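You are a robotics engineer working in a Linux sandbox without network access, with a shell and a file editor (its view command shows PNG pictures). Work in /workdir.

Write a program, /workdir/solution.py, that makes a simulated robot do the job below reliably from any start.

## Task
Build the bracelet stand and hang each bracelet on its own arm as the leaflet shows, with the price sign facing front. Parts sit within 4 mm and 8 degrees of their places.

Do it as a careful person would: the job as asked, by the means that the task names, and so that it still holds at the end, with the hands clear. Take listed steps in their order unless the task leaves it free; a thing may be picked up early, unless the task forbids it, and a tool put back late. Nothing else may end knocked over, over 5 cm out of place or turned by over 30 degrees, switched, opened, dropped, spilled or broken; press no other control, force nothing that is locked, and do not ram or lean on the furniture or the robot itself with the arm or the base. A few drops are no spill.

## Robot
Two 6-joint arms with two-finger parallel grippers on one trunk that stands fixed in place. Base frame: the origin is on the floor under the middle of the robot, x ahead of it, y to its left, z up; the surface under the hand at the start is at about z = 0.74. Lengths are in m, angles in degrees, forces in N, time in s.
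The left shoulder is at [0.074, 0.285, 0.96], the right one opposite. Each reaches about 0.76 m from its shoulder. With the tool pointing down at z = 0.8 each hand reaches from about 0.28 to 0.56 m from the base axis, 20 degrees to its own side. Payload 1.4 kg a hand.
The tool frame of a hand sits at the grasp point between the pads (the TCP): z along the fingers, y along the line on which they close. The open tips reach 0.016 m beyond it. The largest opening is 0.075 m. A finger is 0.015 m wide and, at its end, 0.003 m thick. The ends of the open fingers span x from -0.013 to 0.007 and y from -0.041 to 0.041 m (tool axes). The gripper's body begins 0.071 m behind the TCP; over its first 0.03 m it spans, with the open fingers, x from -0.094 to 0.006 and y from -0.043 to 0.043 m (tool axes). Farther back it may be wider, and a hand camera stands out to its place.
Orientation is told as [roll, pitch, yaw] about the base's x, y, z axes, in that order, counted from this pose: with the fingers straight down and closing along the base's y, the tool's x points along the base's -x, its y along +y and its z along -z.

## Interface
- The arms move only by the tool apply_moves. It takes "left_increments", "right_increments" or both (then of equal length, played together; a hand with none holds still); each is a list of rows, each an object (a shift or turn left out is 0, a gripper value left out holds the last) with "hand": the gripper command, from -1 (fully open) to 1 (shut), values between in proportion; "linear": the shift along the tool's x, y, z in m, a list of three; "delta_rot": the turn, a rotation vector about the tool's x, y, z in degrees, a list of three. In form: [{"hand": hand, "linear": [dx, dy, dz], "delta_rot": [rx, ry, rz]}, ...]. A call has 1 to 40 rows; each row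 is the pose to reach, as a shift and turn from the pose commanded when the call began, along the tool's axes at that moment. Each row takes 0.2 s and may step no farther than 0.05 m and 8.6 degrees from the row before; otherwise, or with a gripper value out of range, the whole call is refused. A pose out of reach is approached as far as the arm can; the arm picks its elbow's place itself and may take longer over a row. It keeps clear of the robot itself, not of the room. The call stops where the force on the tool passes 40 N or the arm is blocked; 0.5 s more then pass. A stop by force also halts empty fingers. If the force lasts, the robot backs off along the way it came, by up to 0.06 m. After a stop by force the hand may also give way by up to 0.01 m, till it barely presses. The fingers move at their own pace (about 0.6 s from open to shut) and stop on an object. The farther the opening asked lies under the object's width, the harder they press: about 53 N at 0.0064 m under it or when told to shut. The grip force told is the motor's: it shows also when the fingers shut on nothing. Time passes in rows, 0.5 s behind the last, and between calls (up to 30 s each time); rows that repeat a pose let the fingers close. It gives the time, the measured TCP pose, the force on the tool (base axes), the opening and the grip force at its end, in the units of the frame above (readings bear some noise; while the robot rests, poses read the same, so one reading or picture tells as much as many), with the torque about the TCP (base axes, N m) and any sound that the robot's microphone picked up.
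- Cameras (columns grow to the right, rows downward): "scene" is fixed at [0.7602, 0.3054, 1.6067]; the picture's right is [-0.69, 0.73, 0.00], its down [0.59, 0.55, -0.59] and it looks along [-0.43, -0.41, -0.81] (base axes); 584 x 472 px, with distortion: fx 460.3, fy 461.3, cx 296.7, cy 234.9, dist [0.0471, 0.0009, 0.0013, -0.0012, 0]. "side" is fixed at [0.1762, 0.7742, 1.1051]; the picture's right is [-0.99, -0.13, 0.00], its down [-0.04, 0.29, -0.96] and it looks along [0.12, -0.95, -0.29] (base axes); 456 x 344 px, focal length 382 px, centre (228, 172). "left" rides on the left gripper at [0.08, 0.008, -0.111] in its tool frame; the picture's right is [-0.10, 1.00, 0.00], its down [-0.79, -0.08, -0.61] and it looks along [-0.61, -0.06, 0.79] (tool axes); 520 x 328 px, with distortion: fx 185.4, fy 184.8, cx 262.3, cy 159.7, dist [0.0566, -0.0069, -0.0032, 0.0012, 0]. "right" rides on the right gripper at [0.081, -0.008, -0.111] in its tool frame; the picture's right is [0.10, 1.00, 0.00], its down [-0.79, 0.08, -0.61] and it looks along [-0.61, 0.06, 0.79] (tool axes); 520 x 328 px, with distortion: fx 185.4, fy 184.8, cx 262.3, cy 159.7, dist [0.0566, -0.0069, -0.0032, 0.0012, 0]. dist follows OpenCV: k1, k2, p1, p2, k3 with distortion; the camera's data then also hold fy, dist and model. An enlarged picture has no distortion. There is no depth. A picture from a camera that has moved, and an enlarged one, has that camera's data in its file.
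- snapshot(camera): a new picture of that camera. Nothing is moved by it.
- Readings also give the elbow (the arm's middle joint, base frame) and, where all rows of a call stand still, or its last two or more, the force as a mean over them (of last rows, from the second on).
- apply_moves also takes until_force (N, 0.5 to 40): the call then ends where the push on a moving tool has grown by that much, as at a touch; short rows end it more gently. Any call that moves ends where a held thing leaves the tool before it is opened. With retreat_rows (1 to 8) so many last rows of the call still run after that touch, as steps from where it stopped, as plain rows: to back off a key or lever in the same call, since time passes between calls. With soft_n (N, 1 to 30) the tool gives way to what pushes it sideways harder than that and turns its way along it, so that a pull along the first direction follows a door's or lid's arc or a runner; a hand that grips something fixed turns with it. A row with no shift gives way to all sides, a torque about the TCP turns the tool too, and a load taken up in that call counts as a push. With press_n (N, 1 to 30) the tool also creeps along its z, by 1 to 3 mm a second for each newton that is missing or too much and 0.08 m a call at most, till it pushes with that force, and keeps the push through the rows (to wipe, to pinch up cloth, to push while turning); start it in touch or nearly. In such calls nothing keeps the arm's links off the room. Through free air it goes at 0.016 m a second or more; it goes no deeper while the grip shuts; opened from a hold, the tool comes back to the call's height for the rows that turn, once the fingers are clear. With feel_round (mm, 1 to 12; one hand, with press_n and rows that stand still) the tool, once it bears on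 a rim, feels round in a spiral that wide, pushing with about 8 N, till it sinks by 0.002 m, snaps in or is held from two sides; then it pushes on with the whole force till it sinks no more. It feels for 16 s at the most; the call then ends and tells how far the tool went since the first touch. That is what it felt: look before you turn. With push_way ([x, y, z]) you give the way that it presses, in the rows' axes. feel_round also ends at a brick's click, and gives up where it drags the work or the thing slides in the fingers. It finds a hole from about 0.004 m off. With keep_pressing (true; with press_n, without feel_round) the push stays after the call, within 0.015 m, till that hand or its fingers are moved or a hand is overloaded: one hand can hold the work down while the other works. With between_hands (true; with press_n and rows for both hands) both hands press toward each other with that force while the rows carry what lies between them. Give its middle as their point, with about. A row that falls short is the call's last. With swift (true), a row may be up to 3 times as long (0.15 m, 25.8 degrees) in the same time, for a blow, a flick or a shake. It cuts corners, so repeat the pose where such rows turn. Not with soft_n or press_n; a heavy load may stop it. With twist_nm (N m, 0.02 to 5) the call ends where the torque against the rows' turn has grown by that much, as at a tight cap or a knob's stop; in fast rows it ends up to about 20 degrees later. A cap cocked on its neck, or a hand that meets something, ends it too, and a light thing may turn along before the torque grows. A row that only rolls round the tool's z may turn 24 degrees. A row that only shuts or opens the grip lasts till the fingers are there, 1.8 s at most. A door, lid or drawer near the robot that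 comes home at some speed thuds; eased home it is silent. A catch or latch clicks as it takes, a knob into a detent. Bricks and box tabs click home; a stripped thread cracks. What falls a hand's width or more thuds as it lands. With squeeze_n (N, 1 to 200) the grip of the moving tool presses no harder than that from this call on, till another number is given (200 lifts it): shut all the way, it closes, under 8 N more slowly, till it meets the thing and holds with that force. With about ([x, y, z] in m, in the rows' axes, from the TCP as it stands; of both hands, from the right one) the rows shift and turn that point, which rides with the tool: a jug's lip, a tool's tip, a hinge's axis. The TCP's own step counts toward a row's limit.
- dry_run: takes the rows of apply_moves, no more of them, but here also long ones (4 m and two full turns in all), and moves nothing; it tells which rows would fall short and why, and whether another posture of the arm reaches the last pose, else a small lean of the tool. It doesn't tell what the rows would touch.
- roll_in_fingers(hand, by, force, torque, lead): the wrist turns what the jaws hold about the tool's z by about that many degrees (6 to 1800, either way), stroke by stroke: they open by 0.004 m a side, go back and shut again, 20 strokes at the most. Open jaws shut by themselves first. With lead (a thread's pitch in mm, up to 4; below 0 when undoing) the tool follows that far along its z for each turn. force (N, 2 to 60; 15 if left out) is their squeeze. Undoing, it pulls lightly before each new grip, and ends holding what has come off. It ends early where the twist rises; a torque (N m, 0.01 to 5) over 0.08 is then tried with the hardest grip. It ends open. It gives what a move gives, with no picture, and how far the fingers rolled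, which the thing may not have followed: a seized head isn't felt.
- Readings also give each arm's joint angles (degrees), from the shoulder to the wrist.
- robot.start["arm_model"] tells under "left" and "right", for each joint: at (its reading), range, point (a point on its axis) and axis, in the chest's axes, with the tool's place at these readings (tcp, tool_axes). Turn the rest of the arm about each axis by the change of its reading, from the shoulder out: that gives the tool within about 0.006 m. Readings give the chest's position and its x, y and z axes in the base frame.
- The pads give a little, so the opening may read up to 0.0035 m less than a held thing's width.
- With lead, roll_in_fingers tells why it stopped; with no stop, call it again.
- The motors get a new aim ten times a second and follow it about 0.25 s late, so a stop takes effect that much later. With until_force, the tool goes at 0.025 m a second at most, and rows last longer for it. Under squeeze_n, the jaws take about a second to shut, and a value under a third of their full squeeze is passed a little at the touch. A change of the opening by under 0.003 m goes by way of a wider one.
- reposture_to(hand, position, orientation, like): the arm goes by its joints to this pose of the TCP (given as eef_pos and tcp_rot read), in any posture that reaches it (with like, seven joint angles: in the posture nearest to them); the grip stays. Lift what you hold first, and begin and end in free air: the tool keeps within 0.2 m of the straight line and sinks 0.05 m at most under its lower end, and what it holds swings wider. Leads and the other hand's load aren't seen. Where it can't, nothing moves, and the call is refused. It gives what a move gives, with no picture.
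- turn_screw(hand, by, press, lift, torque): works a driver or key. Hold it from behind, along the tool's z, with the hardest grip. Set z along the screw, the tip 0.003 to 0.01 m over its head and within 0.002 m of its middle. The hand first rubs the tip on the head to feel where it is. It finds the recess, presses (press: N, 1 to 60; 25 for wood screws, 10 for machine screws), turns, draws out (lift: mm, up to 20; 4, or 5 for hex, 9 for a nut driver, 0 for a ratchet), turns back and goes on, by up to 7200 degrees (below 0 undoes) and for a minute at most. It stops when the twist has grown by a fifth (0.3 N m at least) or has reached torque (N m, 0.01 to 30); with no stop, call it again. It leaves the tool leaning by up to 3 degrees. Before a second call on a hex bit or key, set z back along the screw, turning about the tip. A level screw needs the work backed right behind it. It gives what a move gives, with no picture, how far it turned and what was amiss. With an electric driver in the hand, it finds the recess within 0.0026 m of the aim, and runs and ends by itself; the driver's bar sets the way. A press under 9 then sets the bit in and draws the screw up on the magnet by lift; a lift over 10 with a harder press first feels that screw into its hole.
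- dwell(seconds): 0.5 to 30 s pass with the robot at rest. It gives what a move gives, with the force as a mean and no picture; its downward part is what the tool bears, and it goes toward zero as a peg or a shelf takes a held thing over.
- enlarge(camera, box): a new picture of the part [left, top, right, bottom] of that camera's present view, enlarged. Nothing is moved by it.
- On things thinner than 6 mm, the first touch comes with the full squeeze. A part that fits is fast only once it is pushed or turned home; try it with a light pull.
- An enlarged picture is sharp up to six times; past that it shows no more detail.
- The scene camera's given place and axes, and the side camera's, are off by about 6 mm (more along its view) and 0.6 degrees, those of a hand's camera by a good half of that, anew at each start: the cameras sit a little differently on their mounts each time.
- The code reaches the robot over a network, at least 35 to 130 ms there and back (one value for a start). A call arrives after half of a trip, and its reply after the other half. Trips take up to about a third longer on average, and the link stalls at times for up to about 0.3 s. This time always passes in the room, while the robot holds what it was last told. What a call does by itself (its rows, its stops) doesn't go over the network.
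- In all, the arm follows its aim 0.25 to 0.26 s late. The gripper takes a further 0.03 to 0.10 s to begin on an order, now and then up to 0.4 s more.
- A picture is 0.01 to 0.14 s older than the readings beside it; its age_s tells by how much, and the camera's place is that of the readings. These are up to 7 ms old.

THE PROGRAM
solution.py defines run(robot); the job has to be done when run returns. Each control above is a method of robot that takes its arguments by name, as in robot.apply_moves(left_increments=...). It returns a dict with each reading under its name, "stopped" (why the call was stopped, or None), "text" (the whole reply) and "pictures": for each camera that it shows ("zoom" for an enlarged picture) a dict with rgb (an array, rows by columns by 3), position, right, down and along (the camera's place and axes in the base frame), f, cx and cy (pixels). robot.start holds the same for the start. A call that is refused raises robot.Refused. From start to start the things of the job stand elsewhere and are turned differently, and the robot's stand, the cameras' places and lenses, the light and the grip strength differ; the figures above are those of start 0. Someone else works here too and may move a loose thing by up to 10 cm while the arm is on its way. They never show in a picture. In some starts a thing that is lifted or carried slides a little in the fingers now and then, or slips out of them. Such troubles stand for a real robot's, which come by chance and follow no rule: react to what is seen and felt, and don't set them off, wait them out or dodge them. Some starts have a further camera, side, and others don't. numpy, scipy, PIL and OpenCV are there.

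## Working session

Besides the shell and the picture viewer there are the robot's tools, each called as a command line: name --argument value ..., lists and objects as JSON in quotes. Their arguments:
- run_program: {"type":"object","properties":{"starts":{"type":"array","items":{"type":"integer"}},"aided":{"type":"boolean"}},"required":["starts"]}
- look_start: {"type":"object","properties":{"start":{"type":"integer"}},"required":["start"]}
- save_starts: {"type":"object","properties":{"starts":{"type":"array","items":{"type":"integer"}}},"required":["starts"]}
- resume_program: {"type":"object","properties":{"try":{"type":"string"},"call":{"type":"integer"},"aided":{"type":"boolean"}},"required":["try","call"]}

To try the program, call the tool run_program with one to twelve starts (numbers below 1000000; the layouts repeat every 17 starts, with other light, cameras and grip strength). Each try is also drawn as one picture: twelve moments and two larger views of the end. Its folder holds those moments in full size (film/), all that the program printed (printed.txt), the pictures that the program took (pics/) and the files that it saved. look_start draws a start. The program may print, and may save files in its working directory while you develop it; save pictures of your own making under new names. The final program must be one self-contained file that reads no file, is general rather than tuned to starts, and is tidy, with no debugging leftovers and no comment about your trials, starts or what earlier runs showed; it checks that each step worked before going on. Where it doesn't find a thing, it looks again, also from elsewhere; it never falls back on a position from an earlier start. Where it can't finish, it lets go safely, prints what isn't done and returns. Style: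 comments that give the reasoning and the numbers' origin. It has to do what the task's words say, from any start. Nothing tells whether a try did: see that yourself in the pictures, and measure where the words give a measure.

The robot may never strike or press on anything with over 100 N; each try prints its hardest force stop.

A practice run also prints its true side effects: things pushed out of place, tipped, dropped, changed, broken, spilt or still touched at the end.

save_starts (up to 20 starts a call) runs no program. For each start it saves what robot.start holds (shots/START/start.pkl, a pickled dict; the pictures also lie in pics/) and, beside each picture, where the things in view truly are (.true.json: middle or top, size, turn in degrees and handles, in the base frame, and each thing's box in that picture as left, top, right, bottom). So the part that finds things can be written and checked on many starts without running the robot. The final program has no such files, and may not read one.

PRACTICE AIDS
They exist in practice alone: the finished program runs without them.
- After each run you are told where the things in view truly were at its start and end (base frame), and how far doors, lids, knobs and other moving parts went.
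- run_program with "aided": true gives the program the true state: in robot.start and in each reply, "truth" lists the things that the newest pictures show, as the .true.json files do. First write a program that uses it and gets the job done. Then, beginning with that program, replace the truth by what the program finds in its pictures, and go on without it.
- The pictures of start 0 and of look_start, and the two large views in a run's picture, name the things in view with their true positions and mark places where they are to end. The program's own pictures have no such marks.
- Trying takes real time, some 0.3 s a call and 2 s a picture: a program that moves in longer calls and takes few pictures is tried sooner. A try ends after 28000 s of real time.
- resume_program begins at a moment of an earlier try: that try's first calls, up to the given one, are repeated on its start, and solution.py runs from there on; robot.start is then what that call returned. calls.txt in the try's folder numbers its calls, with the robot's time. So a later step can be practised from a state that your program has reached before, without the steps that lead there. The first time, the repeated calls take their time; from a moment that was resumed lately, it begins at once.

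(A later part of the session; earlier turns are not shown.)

View /workdir/v/a.png

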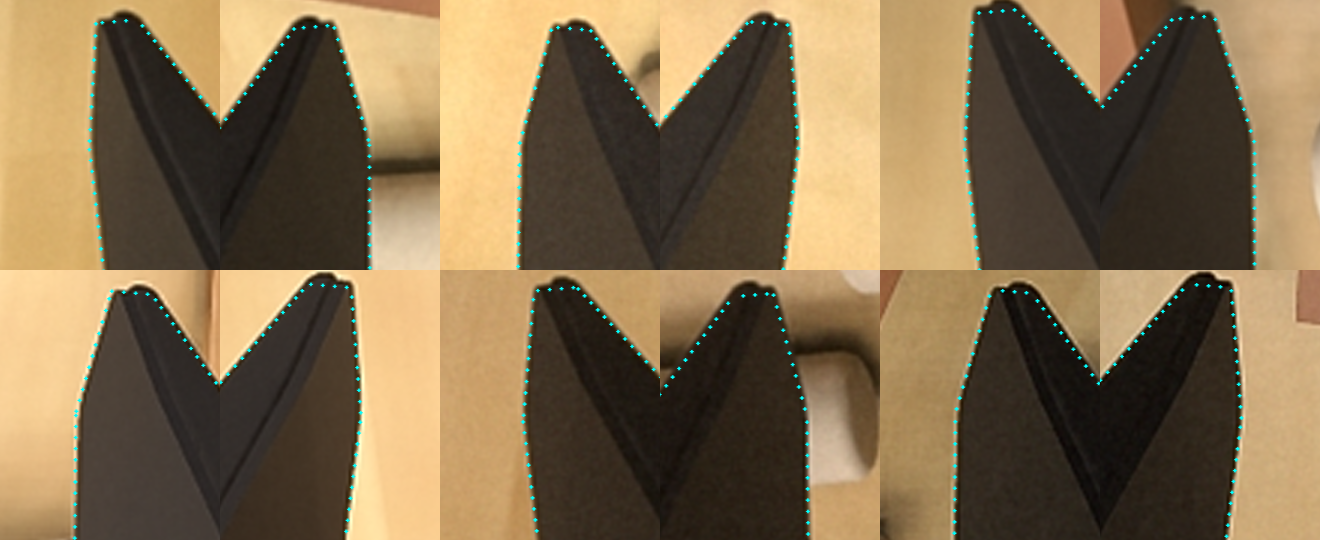

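```bash
cd /workdir; ls; ls src dev; wc -l src/*.py; cat src/a_geometry.py
```

```text
data
dev
pics
runs
shots
solution.py
src
start0
v
dev:
__pycache__
build.py
col.pkl
dbg.py
dims.py
err14.pkl
feas.py
kin.py
mont.py
sol.py
t1.py
t10.py
t11.py
t12.py
t13.py
t14.py
t15.py
t16.py
t2.py
t3.py
t4.py
t5.py
t6.py
t7.py
t8.py
t9.py
truths.py
vis.py

src:
a_geometry.py
b_shapes.py
c_world.py
d_finding.py
  215 src/a_geometry.py
  307 src/b_shapes.py
  447 src/c_world.py
  132 src/d_finding.py
 1101 total
"""Builds the bracelet stand and hangs the bracelets as its leaflet shows.

The arms know their own place only to some millimetres and degrees, and the joints of the stand leave
0.3 mm of play a side, so everything is done by sight:
  * One Kalman filter holds the poses of all things, the arms' joint errors and the cameras' mounts.
    Every picture corrects it by matching the edges of the things' known shapes.
  * A planner samples grasps that suit both the picking and the placing, and passes a part from hand
    to hand where no single grasp does.
  * The motion layer takes the joints' friction out of small moves.
Lengths are in metres and angles in degrees; only twists (shift, turn) hold radians.
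"""
from functools import cached_property

import cv2
import numpy as np
from scipy.ndimage import gaussian_filter1d, maximum_filter
from scipy.spatial import ConvexHull
from scipy.spatial.distance import cdist
from scipy.spatial.transform import Rotation

TABLE = 0.74
EYE = np.eye(4)
RANDOM = np.random.default_rng(0)
norm, uniform, choice = np.linalg.norm, RANDOM.uniform, RANDOM.choice


# ---------------------------------------------------------------------------------------------- poses
# A pose is a 4x4 matrix. These helpers also take arrays and then give stacks of poses.

def at(x=0.0, y=0.0, z=0.0):
    x, y, z = np.broadcast_arrays(x, y, z)
    T = np.empty(x.shape + (4, 4))
    T[...] = EYE
    T[..., 0, 3], T[..., 1, 3], T[..., 2, 3] = x, y, z
    return T


def turn(axis, degrees):
    a = np.radians(degrees)
    i, j = (axis + 1) % 3, (axis + 2) % 3
    T = at(np.zeros(np.shape(a)))
    T[..., i, i] = T[..., j, j] = np.cos(a)
    T[..., j, i] = np.sin(a)
    T[..., i, j] = -np.sin(a)
    return T


def rx(degrees):
    return turn(0, degrees)


def ry(degrees):
    return turn(1, degrees)


def rz(degrees):
    return turn(2, degrees)


def inv(T):
    U = np.zeros(T.shape)
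    U[..., :3, :3] = T[..., :3, :3].swapaxes(-1, -2)
    U[..., :3, 3:] = -U[..., :3, :3] @ T[..., :3, 3:]
    U[..., 3, 3] = 1
    return U


def apply(T, points):
    return np.asarray(points) @ T[..., :3, :3].swapaxes(-1, -2) + T[..., None, :3, 3]


def chain(*sets):
    """All products of one pose from each set."""
    out = EYE[None]
    for s in sets:
        out = (out[:, None] @ np.reshape(s, (1, -1, 4, 4))).reshape(-1, 4, 4)
    return out


def from_twist(v):
    T = at(*v[:3])
    T[:3, :3] = cv2.Rodrigues(np.array(v[3:], float))[0]
    return T


def to_twist(T):
    return np.r_[T[:3, 3], Rotation.from_matrix(T[:3, :3]).as_rotvec()]


def adjoint(T):
    """Carries a twist from the axes of T into those of its parent."""
    A = np.zeros((6, 6))
    A[:3, :3] = A[3:, 3:] = T[:3, :3]
    A[:3, 3:] = np.cross(T[:3, 3], T[:3, :3].T).T
    return A


def gap(A, B):
    """Distance and angle between two poses."""
    cos = ((A[..., :3, :3] * B[..., :3, :3]).sum((-1, -2)) - 1) / 2
    return norm(A[..., :3, 3] - B[..., :3, 3], axis=-1), np.degrees(np.arccos(np.clip(cos, -1, 1)))


def line(A, B, step):
    """Poses along the straight way from A (left out) to B."""
    v = to_twist(inv(A) @ B)
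    n = int(max(norm(v[:3]), 0.2 * norm(v[3:])) / step) + 1
    return np.array([A @ from_twist(v * i / n) for i in range(1, n + 1)])


def spread(shift, degrees):
    """Covariance of a twist; each argument is one standard deviation or three."""
    return np.diag(np.r_[shift * np.ones(3), np.radians(degrees) * np.ones(3)] ** 2)


DOWN = ry(180)


def tool(x, y, z, yaw=0.0, tilt=0.0):
    """Tool pose with the fingers tilted from straight down toward the heading yaw."""
    return at(x, y, z) @ rz(yaw) @ ry(-np.asarray(tilt)) @ DOWN


# ----------------------------------------------------------------------------------------- kinematics
# Link lengths and ranges are those of robot.start["arm_model"]. The joints are yaw, shoulder, elbow,
# wrist pitch, wrist swing and roll, counted alike for both arms.

SIDES = {"left": 1, "right": -1}
UPPER_ARM, FOREARM, FOREARM_BEND = 0.264, np.hypot(0.245, 0.06), np.degrees(np.arctan2(0.06, 0.245))
WRIST, TCP = 0.074, np.array([0.044, 0.0, 0.1663])
# The elbow is kept from its stretched position and the swing from the wrist's singular one.
LOW = np.array([-115, -86, 27, -85, -76, -115.0])
HIGH = np.array([115, 115, 172, 85, 76, 115.0])
JOINT_AXES = np.array([[0, 0, 1], [0, 1, 0], [0, 1, 0], [0, 1, 0], [-1, 0, 0], [0, 0, -1.0]])


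def links(side, q):
    """The frames behind each of the six joints, and the tool's."""
    q = np.moveaxis(q, -1, 0)
    frames = [at(0.06, 0.3 * side, 0.96) @ rz(q[0])]
    for step in (at(0.02) @ ry(q[1]), at(z=UPPER_ARM) @ ry(q[2] - 90), at(0.245, 0, 0.06) @ ry(q[3] - 90),
                 at(z=-WRIST) @ rx(-q[4]), rz(-q[5]), DOWN @ at(*TCP)):
        frames.append(frames[-1] @ step)
    return frames


def forward(side, q):
    return links(side, q)[-1]


def inverse(side, T):
    """Joint angles for tool poses; NaN where a pose is too far."""
    R = T[..., :3, :3]
    w = T[..., :3, 3] - R @ TCP - [0.06, 0.3 * side, 0.96]
    yaw = np.arctan2(w[..., 1], w[..., 0])
    outward = np.stack([np.cos(yaw), np.sin(yaw), 0 * yaw], -1)
    across = np.stack([-np.sin(yaw), np.cos(yaw), 0 * yaw], -1)
    tilt = np.arctan2((R[..., 2] * outward).sum(-1), -R[..., 2, 2])
    swing = -np.arcsin(np.clip((R[..., 2] * across).sum(-1), -1, 1))
    roll = np.arctan2((R[..., 0] * across).sum(-1), (R[..., 1] * across).sum(-1))
    r = np.hypot(w[..., 0], w[..., 1]) - 0.02 - WRIST * np.sin(tilt)
    h = w[..., 2] + WRIST * np.cos(tilt)
    cos = (r * r + h * h - UPPER_ARM ** 2 - FOREARM ** 2) / (2 * UPPER_ARM * FOREARM)
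    bend = np.arccos(np.where(abs(cos) <= 1, cos, np.nan))
    shoulder = np.arctan2(r, h) - np.arctan2(FOREARM * np.sin(bend), UPPER_ARM + FOREARM * cos)
    elbow = bend + np.radians(FOREARM_BEND)
    return np.degrees(np.stack([yaw, shoulder, elbow, np.pi - tilt - shoulder - elbow, swing, roll], -1))


def headroom(q):
    """Degrees left to the nearest end of a joint's range."""
    return np.nan_to_num(np.minimum(q - LOW, HIGH - q).min(-1), nan=-99)


def jacobian(side, q):
    """Twists of the six joints in the base frame, per radian, as columns."""
    frames = np.array(links(side, q)[:6])
    axes = (frames[:, :3, :3] @ JOINT_AXES[..., None])[..., 0]
    return np.c_[np.cross(frames[:, :3, 3], axes), axes].T


# Balls (x, y, z, radius) that fill the arm, by link. The sizes were measured in pictures of the robot.
ARM_BALLS = {
    1: [(0, 0, z, 0.042) for z in (0.07, 0.12, 0.17, 0.22)],
    2: [(0, 0, 0, 0.048), (0.05, 0, 0.05, 0.042), (0.1, 0, 0.06, 0.038), (0.15, 0, 0.06, 0.038),
        (0.2, 0, 0.06, 0.038), (0.245, 0, 0.06, 0.044)],
    3: [(0.04, 0, -0.03, 0.04), (0.05, 0, -0.074, 0.034), (0.078, 0, -0.074, 0.036), (0, 0, -0.074, 0.034)],
    6: [(-0.044, 0, -0.11, 0.033), (-0.044, 0, -0.14, 0.033), (-0.08, 0, -0.098, 0.02),  # motors
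        (0.088, 0, -0.121, 0.027), (0.05, 0, -0.126, 0.014), (0.025, 0, -0.128, 0.013),  # camera and its rod
        (0.0, 0, -0.13, 0.013)]
       + [(x, y, -0.077, 0.016) for x in (-0.082, -0.057, -0.032, -0.007) for y in (-0.03, 0, 0.03)]
       + [(x, 0, -0.066, 0.011) for x in (-0.036, -0.02, -0.004)],
}
# A finger is a triangular plate that thickens toward its root; y counts outward from its pad.
FINGER_BALLS = np.array([(x, y, z, r) for z, y, r, xs in (
    (0.0135, 0.001, 0.0027, (-0.002, 0.0045)), (0.007, 0.002, 0.004, (-0.009, -0.003, 0.0032)),
    (-0.001, 0.004, 0.005, (-0.016, -0.007, 0.002)), (-0.011, 0.007, 0.007, (-0.024, -0.012, 0.0)),
    (-0.024, 0.010, 0.0095, (-0.038, -0.02, -0.003)), (-0.04, 0.014, 0.012, (-0.062, -0.044, -0.025, -0.006)),
    (-0.06, 0.02, 0.017, (-0.047, -0.028, -0.009)), (-0.056, 0.014, 0.013, (-0.091, -0.07))) for x in xs])
RADII = np.r_[[b[3] for balls in ARM_BALLS.values() for b in balls], FINGER_BALLS[:, 3], FINGER_BALLS[:, 3]]
FINGERS = slice(-2 * len(FINGER_BALLS), None)
HAND = slice(FINGERS.start - len(ARM_BALLS[6]), None)
PALM = slice(HAND.start, FINGERS.start)
FULL_OPEN = 0.075


def hand_balls(opening):
    finger = FINGER_BALLS[:, :3] + [0, opening / 2, 0]
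    return np.vstack([np.array(ARM_BALLS[6])[:, :3], finger, finger * [1, -1, 1]])


def arm_balls(side, q, opening):
    frames = links(side, q)
    return np.concatenate([apply(frames[k], np.array(ARM_BALLS[k])[:, :3]) for k in (1, 2, 3)]
                          + [apply(frames[6], hand_balls(opening))], -2)
```

```bash
cd /workdir; cat src/b_shapes.py
```

```text
# --------------------------------------------------------------------------------------------- shapes

class Solid:
    """A convex piece of a thing. For collisions it counts as its box, or as a drum about an axis."""

    def __init__(self, corners, paint=None, axis=None):
        self.corners = V = np.asarray(corners, float)
        self.paint, self.axis, self.pieces = paint, axis, [V]
        self.middle, self.half = (V.max(0) + V.min(0)) / 2, (V.max(0) - V.min(0)) / 2
        hull = ConvexHull(V)
        normals = hull.equations[:, :3]
        edges = np.array([(face[k - 1], face[k - 2], f, g) for f, face in enumerate(hull.simplices)
                          for k, g in enumerate(hull.neighbors[f]) if g > f and normals[f] @ normals[g] < 1 - 1e-7])
        self.edges = np.stack([V[edges[:, 0]], V[edges[:, 1]], np.tile(V.mean(0), (len(edges), 1))], 1)
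        self.normals = normals[edges[:, 2:]]
        self.crease = self.normals.prod(1).sum(1) < 0.5
        self.planes = np.unique(hull.equations.round(7), axis=0)

    def interior(self):
        points = self.middle + self.half * uniform(-1, 1, (600, 3))
        return points[(points @ self.planes[:, :3].T + self.planes[:, 3]).max(1) < -min(0.0045, self.half.min() / 2)]

    def outline(self, eye):
        """The edges that show from the eye: the silhouette and the sharp creases."""
        facing = ((eye - self.edges[:, :1]) * self.normals).sum(2) > 0
        return self.edges[(facing[:, 0] != facing[:, 1]) | (self.crease & facing[:, 0])]

    def hides(self, points, eye, grow):
        depth = points @ self.planes[:, :3].T + self.planes[:, 3] - grow
        slope = (eye - points) @ self.planes[:, :3].T
        cross = -depth / np.where(slope == 0, 1e-12, slope)
        return np.where(slope < 0, cross, 0).max(1) < np.where(slope >= 0, cross, 1).min(1)

    def distance(self, points):
        d = abs(points - self.middle)
        if self.axis is None:
            d -= self.half
        else:
            a = self.axis
            d = np.stack([np.hypot(d[:, a - 1], d[:, a - 2]) - self.half[a - 1], d[:, a] - self.half[a]], 1)
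        return norm(np.maximum(d, 0), axis=1) + np.minimum(d.max(1), 0)


def behind_balls(points, eye, centres, radii):
    """Whether a ball lies between each point and the eye."""
    rays, centres = points - eye, centres - eye
    lengths = norm(rays, axis=1, keepdims=True)
    along = (rays / lengths) @ centres.T
    chord = radii ** 2 - (centres ** 2).sum(1) + along ** 2
    return ((chord > 0) & (along > 0) & (along - np.sqrt(abs(chord)) < lengths)).any(1)


class Beads:
    """A bracelet: a ring of beads about the y axis."""
    COUNT, CIRCLE, BEAD = 20, 0.0345, 0.0055

    def __init__(self, paint):
        self.paint = paint
        self.centres = (ry(np.arange(self.COUNT) * 360 / self.COUNT) @ at(z=self.CIRCLE))[:, :3, 3]
        self.corners = np.vstack([self.centres * (1 + self.BEAD / self.CIRCLE) + [0, s * self.BEAD, 0] for s in (-1, 1)])
        self.pieces = self.centres[:, None] + self.BEAD * np.vstack([np.eye(3), -np.eye(3)])

    def interior(self):
        return self.centres

    def outline(self, eye):
        u = np.cross(eye - self.centres, [0.3, 0.5, 0.8])
        v = np.cross(eye - self.centres, u)
        a = np.linspace(0, 2 * np.pi, 25)[:, None, None]
        rim = self.centres + self.BEAD * (np.cos(a) * u / norm(u, axis=1)[:, None]
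                                          + np.sin(a) * v / norm(v, axis=1)[:, None])
        return np.stack([rim[:-1], rim[1:], 0 * rim[1:] + self.centres], 2).reshape(-1, 3, 3)

    def hides(self, points, eye, grow):
        return behind_balls(points, eye, self.centres, self.BEAD + grow)

    def distance(self, points):
        return np.hypot(np.hypot(points[:, 0], points[:, 2]) - self.CIRCLE, points[:, 1]) - self.BEAD


def rectangle(width, depth, z, x=0.0, y=0.0):
    return [(x + i * width / 2, y + j * depth / 2, z) for i, j in ((1, 1), (-1, 1), (-1, -1), (1, -1))]


def circle(radius, z, x=0.0, y=0.0):
    a = np.arange(28) * 2 * np.pi / 28
    return list(zip(x + 1.004 * radius * np.cos(a), y + 1.004 * radius * np.sin(a), z + 0 * a))


def box(width, depth, bottom, top, paint=None, x=0.0, y=0.0):
    return Solid(rectangle(width, depth, bottom, x, y) + rectangle(width, depth, top, x, y), paint)


def lathed(profile, paint, axis=2):
    return Solid(np.roll(sum((circle(r, z) for r, z in profile), []), axis - 2, 1), paint, axis)


class Shape:
    """What a kind of thing looks like, how it may lie and, for a part, how it can be held.

    marks: outlines of holes, counter-clockwise seen from outside.
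    rests: its poses on a level surface, the one in which it is laid out first.
    turns: the turns that leave it the same.
    balls: (x, y, z, radius) that fill it, to keep it clear of things while it is carried.
    draw: a function that draws random grasps as families of (hand poses, width, costs).
    """

    def __init__(self, solids, marks=(), rests=(EYE,), turns=(EYE,), balls=(), draw=None):
        self.solids, self.rests, self.turns = solids, np.array(rests), np.array(turns)
        self.marks, self.balls, self.draw = [np.array(m) for m in marks], np.array(balls), draw
        self.corners = np.vstack([s.corners for s in solids])
        self.middle = (self.corners.max(0) + self.corners.min(0)) / 2
        self.radius = norm(self.corners - self.middle, axis=1).max()

    def outline(self, eye):
        """Rows of (start, end, a point inside) for the edges that may show from the eye."""
        edges = [s.outline(eye) for s in self.solids]
        edges += [np.stack([m, np.roll(m, 1, 0), 0 * m + m.mean(0)], 1) for m in self.marks
                  if np.cross(m[1] - m[0], m[2] - m[1]) @ (eye - m[0]) > 0]
        return np.vstack(edges)

    def hides(self, points, eye, grow=-2e-4):
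        """Whether the shape, grown by so much, lies between each point and the eye."""
        hidden = np.zeros(len(points), bool)
        near = np.flatnonzero(behind_balls(points, eye, self.middle[None], self.radius + abs(grow)))
        for solid in self.solids if len(near) else ():
            hidden[near] |= solid.hides(points[near], eye, grow)
        return hidden

    def distance(self, points):
        return np.min([s.distance(points.reshape(-1, 3)) for s in self.solids], 0).reshape(points.shape[:-1])

    @cached_property
    def spots(self):
        """Some twenty points (paint, place) spread through the shape."""
        spots = [(s.paint, p) for s in self.solids for p in s.interior()]
        places, chosen = np.array([p for _, p in spots]), [0]
        while len(chosen) < 20:
            chosen.append(cdist(places, places[chosen]).min(1).argmax())
        return [spots[i] for i in chosen]

    def grasps(self, count):
        """Random grasps (hand poses in the part's frame, widths, costs) that keep the part off the palm."""
        families = self.draw(count)
        poses = np.vstack([f[0] for f in families])
        widths, costs = (np.concatenate([f[k] * np.ones(len(f[0])) for f in families]) for k in (1, 2))
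        palm = np.array(ARM_BALLS[6])
        free = (self.distance(apply(poses, palm[:, :3])) - palm[:, 3]).min(1) > 0.005
        return poses[free], widths[free], costs[free]


TIP = 0.016


def pinch(T, depth=0.009):
    """Grasps that close along the y of T on its origin, the tips reaching depth past it along -z."""
    return T @ DOWN @ at(0.001, 0, depth - TIP)


def around(step):
    return np.arange(-180.0, 180, step)


# All sizes below were measured by fitting the shapes to enlarged pictures.
TENON, BASE_TOP, BAR_HALF = 0.018, 0.026, 0.0165


def post_shape(length):
    def tenon(end, inward):
        return Solid(rectangle(0.011, 0.011, end) + rectangle(0.014, 0.014, end + inward * 0.0015)
                     + rectangle(0.014, 0.014, end + inward * TENON), "wood")

    def draw(n):
        spot = at(z=uniform(0.029, length - 0.029, n))
        return [(pinch(spot @ rz(choice(around(90), n)) @ ry(uniform(-180, 180, n)), 0.011), 0.024, 0.0)]

    return Shape([box(0.0236, 0.0236, TENON, length - TENON, "wood"), tenon(0, 1), tenon(length, -1)],
                 rests=[EYE, at(-length / 2, 0, 0.012) @ ry(90)],
                 turns=chain([EYE, at(z=length) @ rx(180)], rz(around(90))), draw=draw,
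                 balls=[(0, 0, z, 0.015) for z in np.linspace(0.012, length - 0.012, int(length / 0.015))])


def bar_shape():
    def draw(n):
        # The block's flat sides set the bar straight in the hand and take a push best; the farther out on
        # an arm, the more easily the bar pivots between the pads.
        m = n // 4
        on_block = pinch(at(z=0.002) @ rz(choice([0, 180], m)) @ ry(uniform(-50, 50, m) + choice([0, 0, 180], m)))
        x, depth = uniform(0.026, 0.075, n) * choice([-1, 1], n), uniform(0.003, 0.01, n)
        on_arm = pinch(at(x) @ rx(uniform(-1, 1, n) * choice([60, 180], n)) @ rz(choice([0, 180], n))
                       @ ry(uniform(-70, 70, n)), depth)
        # The finger's plate must not reach over the block, which stands out from the linen.
        corners = apply(inv(on_arm) @ at(np.sign(x) * 0.014), [(0, y, z) for y in (-0.0165, 0.0165)
                                                                 for z in (-0.0165, 0.0165)])
        ok = ~((corners[..., 0] < 0.009) & (corners[..., 2] < 0.018)
               & (corners[..., 0] > corners[..., 2] - 0.023)).any(1)
        return [(on_block, 0.033, 0.0), (on_arm[ok], 0.031, (0.4 + 15 * abs(x) + 0.003 / depth)[ok])]

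    arms = [lathed([(0.0155, s * 0.014), (0.0155, s * 0.083), (0.0146, s * 0.0851), (0.0125, s * 0.086)], "linen", 0)
            for s in (-1, 1)]
    return Shape([box(0.028, 0.033, -BAR_HALF, BAR_HALF, "wood")] + arms,
                 rests=[at(z=BAR_HALF)], turns=rz([0, 180]), draw=draw,
                 balls=[(x, 0, 0, 0.018) for x in np.linspace(-0.074, 0.074, 11)] + [(0, 0, 0, 0.023)])


def cone_shape():
    def draw(n):
        # The collar gives the pads a line to bear on, the taper hardly more than a point.
        def at_height(z):
            return pinch(at(z=z) @ rz(uniform(-180, 180, n // 2)) @ ry(uniform(-140, 140, n // 2)))
        z = uniform(0.038, 0.06, n // 2)
        return [(at_height(0.0245), 0.028, 0.0), (at_height(z), 0.035 - 0.33 * z, 30 * z)]

    return Shape([lathed([(0.014, 0.012), (0.014, 0.024)], "wood"),
                  lathed([(0.0125, 0.024), (0.0047, 0.0705), (0.0035, 0.0717)], "linen"),
                  lathed([(0.004, 0), (0.005, 0.001), (0.005, 0.012)], "wood")],
                 rests=[EYE, at(-0.03, 0, 0.0185) @ ry(101)], turns=rz(around(12)), draw=draw,
                 balls=[(0, 0, z, r) for z, r in ((0.005, 0.006), (0.019, 0.015), (0.036, 0.012), (0.05, 0.009),
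                                                   (0.064, 0.008))])


def sign_shape():
    def draw(n):
        # Held by its faces only, since a card buckles when squeezed edge to edge. Its play in the rack
        # and the soft wrist let it be taken somewhat askew, which gains reach.
        x, askew = uniform(-0.027, 0.027, n), uniform(-12, 12, n) * choice([0, 0, 1], n)
        spot = at(x, 0, uniform(0.025, 0.041, n)) @ rx(askew)
        return [(pinch(spot @ rz(choice([0, 180], n)) @ ry(uniform(-180, 180, n))), 0.003,
                 25 * abs(x) + abs(askew) / 3)]

    return Shape([box(0.07, 0.003, 0, 0.05, "linen")], draw=draw,
                 rests=[EYE, at(0, -0.025, 0.0015) @ rx(-90), at(0, 0.025, 0.0015) @ rx(90)],
                 balls=[(x, 0, z, 0.007) for x in np.linspace(-0.03, 0.03, 6) for z in np.linspace(0.005, 0.045, 4)])


def bracelet_shape(colour):
    beads = Beads(colour)
    steps = around(360 / Beads.COUNT)

    def draw(n):
        # Pinching two neighbouring beads along the ring's axis leaves the hole free for the bar.
        between = ry(choice(steps, n) + 180 / Beads.COUNT) @ at(z=Beads.CIRCLE)
        lean = uniform(-55, 55, n)
        return [(pinch(between @ rz(choice([0, 180], n)) @ ry(lean), 0.007), 0.011, (lean / 50) ** 2)]

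    return Shape([beads], rests=[at(z=0.046), at(z=Beads.BEAD) @ rx(90)], turns=chain(rz([0, 180]), ry(steps)),
                 balls=np.c_[beads.centres, np.full(Beads.COUNT, 0.006)], draw=draw)


# The stand's frame has its front toward -y, so +x is the right in the leaflet's pictures.
POSTS = {"short post": (0.0895, -0.046), "medium post": (0.1445, 0.029), "tall post": (0.1995, 0.104)}
CONE_HOLE, SIGN_SLOT, SIGN_DEPTH = (0.055, -0.109), (-0.045, -0.109), 0.01
# The rack's holes, as the poses of what stands in them.
RACK_SEATS = {"cone": [at(0.065, -0.068, 0.012)], "sign": [at(-0.04, -0.068, 0.024 - SIGN_DEPTH)],
              **{post: at([-0.07, 0, 0.07], 0, 0.024 - TENON) for post in POSTS}}
# Where the leaflet hangs each bracelet, in the order of its steps 5 and 6: post and place along the bar.
BRACELETS = {"pink": ("tall post", 0.052), "blue": ("tall post", -0.052),
             "black": ("medium post", 0.052), "green": ("medium post", -0.052),
             "orange": ("short post", 0.052), "red": ("short post", -0.052)}

FINGERTIP = Solid([(x, y, 0.0155) for x in (0.0059, -0.0051) for y in (0, 0.003)]
                  + [(0.0049, 0, -0.0165), (-0.0321, 0, -0.0165), (0.0049, 0.0095, -0.0165)])
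FINGERTIP.crease[:] = False

SHAPES = {name: post_shape(length) for name, (length, _) in POSTS.items()}
SHAPES.update({colour: bracelet_shape(colour) for colour in BRACELETS})
SHAPES.update(
    bar=bar_shape(), cone=cone_shape(), sign=sign_shape(),
    base=Shape([box(0.2, 0.26, 0, BASE_TOP, "wood")],
               [rectangle(0.0146, 0.0146, BASE_TOP, 0, y) for _, y in POSTS.values()]
               + [circle(0.0054, BASE_TOP, *CONE_HOLE), rectangle(0.0712, 0.0042, BASE_TOP, *SIGN_SLOT)]),
    rack=Shape([box(0.22, 0.117, 0, 0.024, "dark", y=-0.033)],
               [rectangle(0.015, 0.015, 0.024), circle(0.0055, 0.024, 0.065, -0.068)]),
    # The part of a holder that one bracelet stands in.
    slot=Shape([box(0.072, 0.05, 0, 0.006, "tray")]
               + [box(0.072, 0.0037, 0.006, 0.029, "tray", y=y) for y in (-0.0085, 0.0085)]),
    carton=Shape([box(0.13, 0.16, 0, 0.09, "tray")]),
    # The leaflet leans back from its lower edge, which lies along x.
    leaflet=Shape([Solid(apply(rx(60), rectangle(0.42, 0.3, 0, y=0.15) + rectangle(0.42, 0.3, -0.002, y=0.15)), "linen")]),
    fingertip=Shape([FINGERTIP]),
    # A finger and the palm, in the tool's frame, with the finger's pad at y = 0.
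    finger=Shape([FINGERTIP,
                  Solid([(x, y, z) for z, back, thick in ((-0.016, -0.034, 0.012), (-0.055, -0.1, 0.03))
                         for x in (0.007, back) for y in (0, thick)]),
                  box(0.051, 0.075, -0.072, -0.057, x=-0.02, y=-0.003)]),
    palm=Shape([box(0.1, 0.086, -0.087, -0.068, x=-0.044), box(0.06, 0.06, -0.2, -0.087, x=-0.044)]),
    # The robot's own crossbar and mast.
    trunk=Shape([box(0.22, 0.92, 0.778, 0.845, x=0.048), box(0.14, 0.14, 0.845, 1.8, x=-0.02)]
                + [box(0.09, 0.09, 0.845, 0.9, x=0.06, y=y) for y in (-0.3, 0.3)]))


def clearance(points, radii, obstacles, far=0.03):
    """Least gap, up to far, between each set of balls and the table or any (shape, pose) obstacle."""
    room = np.minimum(points[..., 2] - TABLE - radii, far)
    low, high = points.min((0, 1)), points.max((0, 1))
    for shape, T in obstacles:
        middle = T[:3, :3] @ shape.middle + T[:3, 3]
        if norm(middle - np.clip(middle, low, high)) > shape.radius + 0.05 + far:
            continue
        offset = points - middle
        near = np.einsum("ijk,ijk->ij", offset, offset) < (shape.radius + far + radii) ** 2
        if near.any():
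            gaps = shape.distance(apply(inv(T), points[near])) - np.broadcast_to(radii, near.shape)[near]
            room[near] = np.minimum(room[near], gaps)
    return room.min(1)
```

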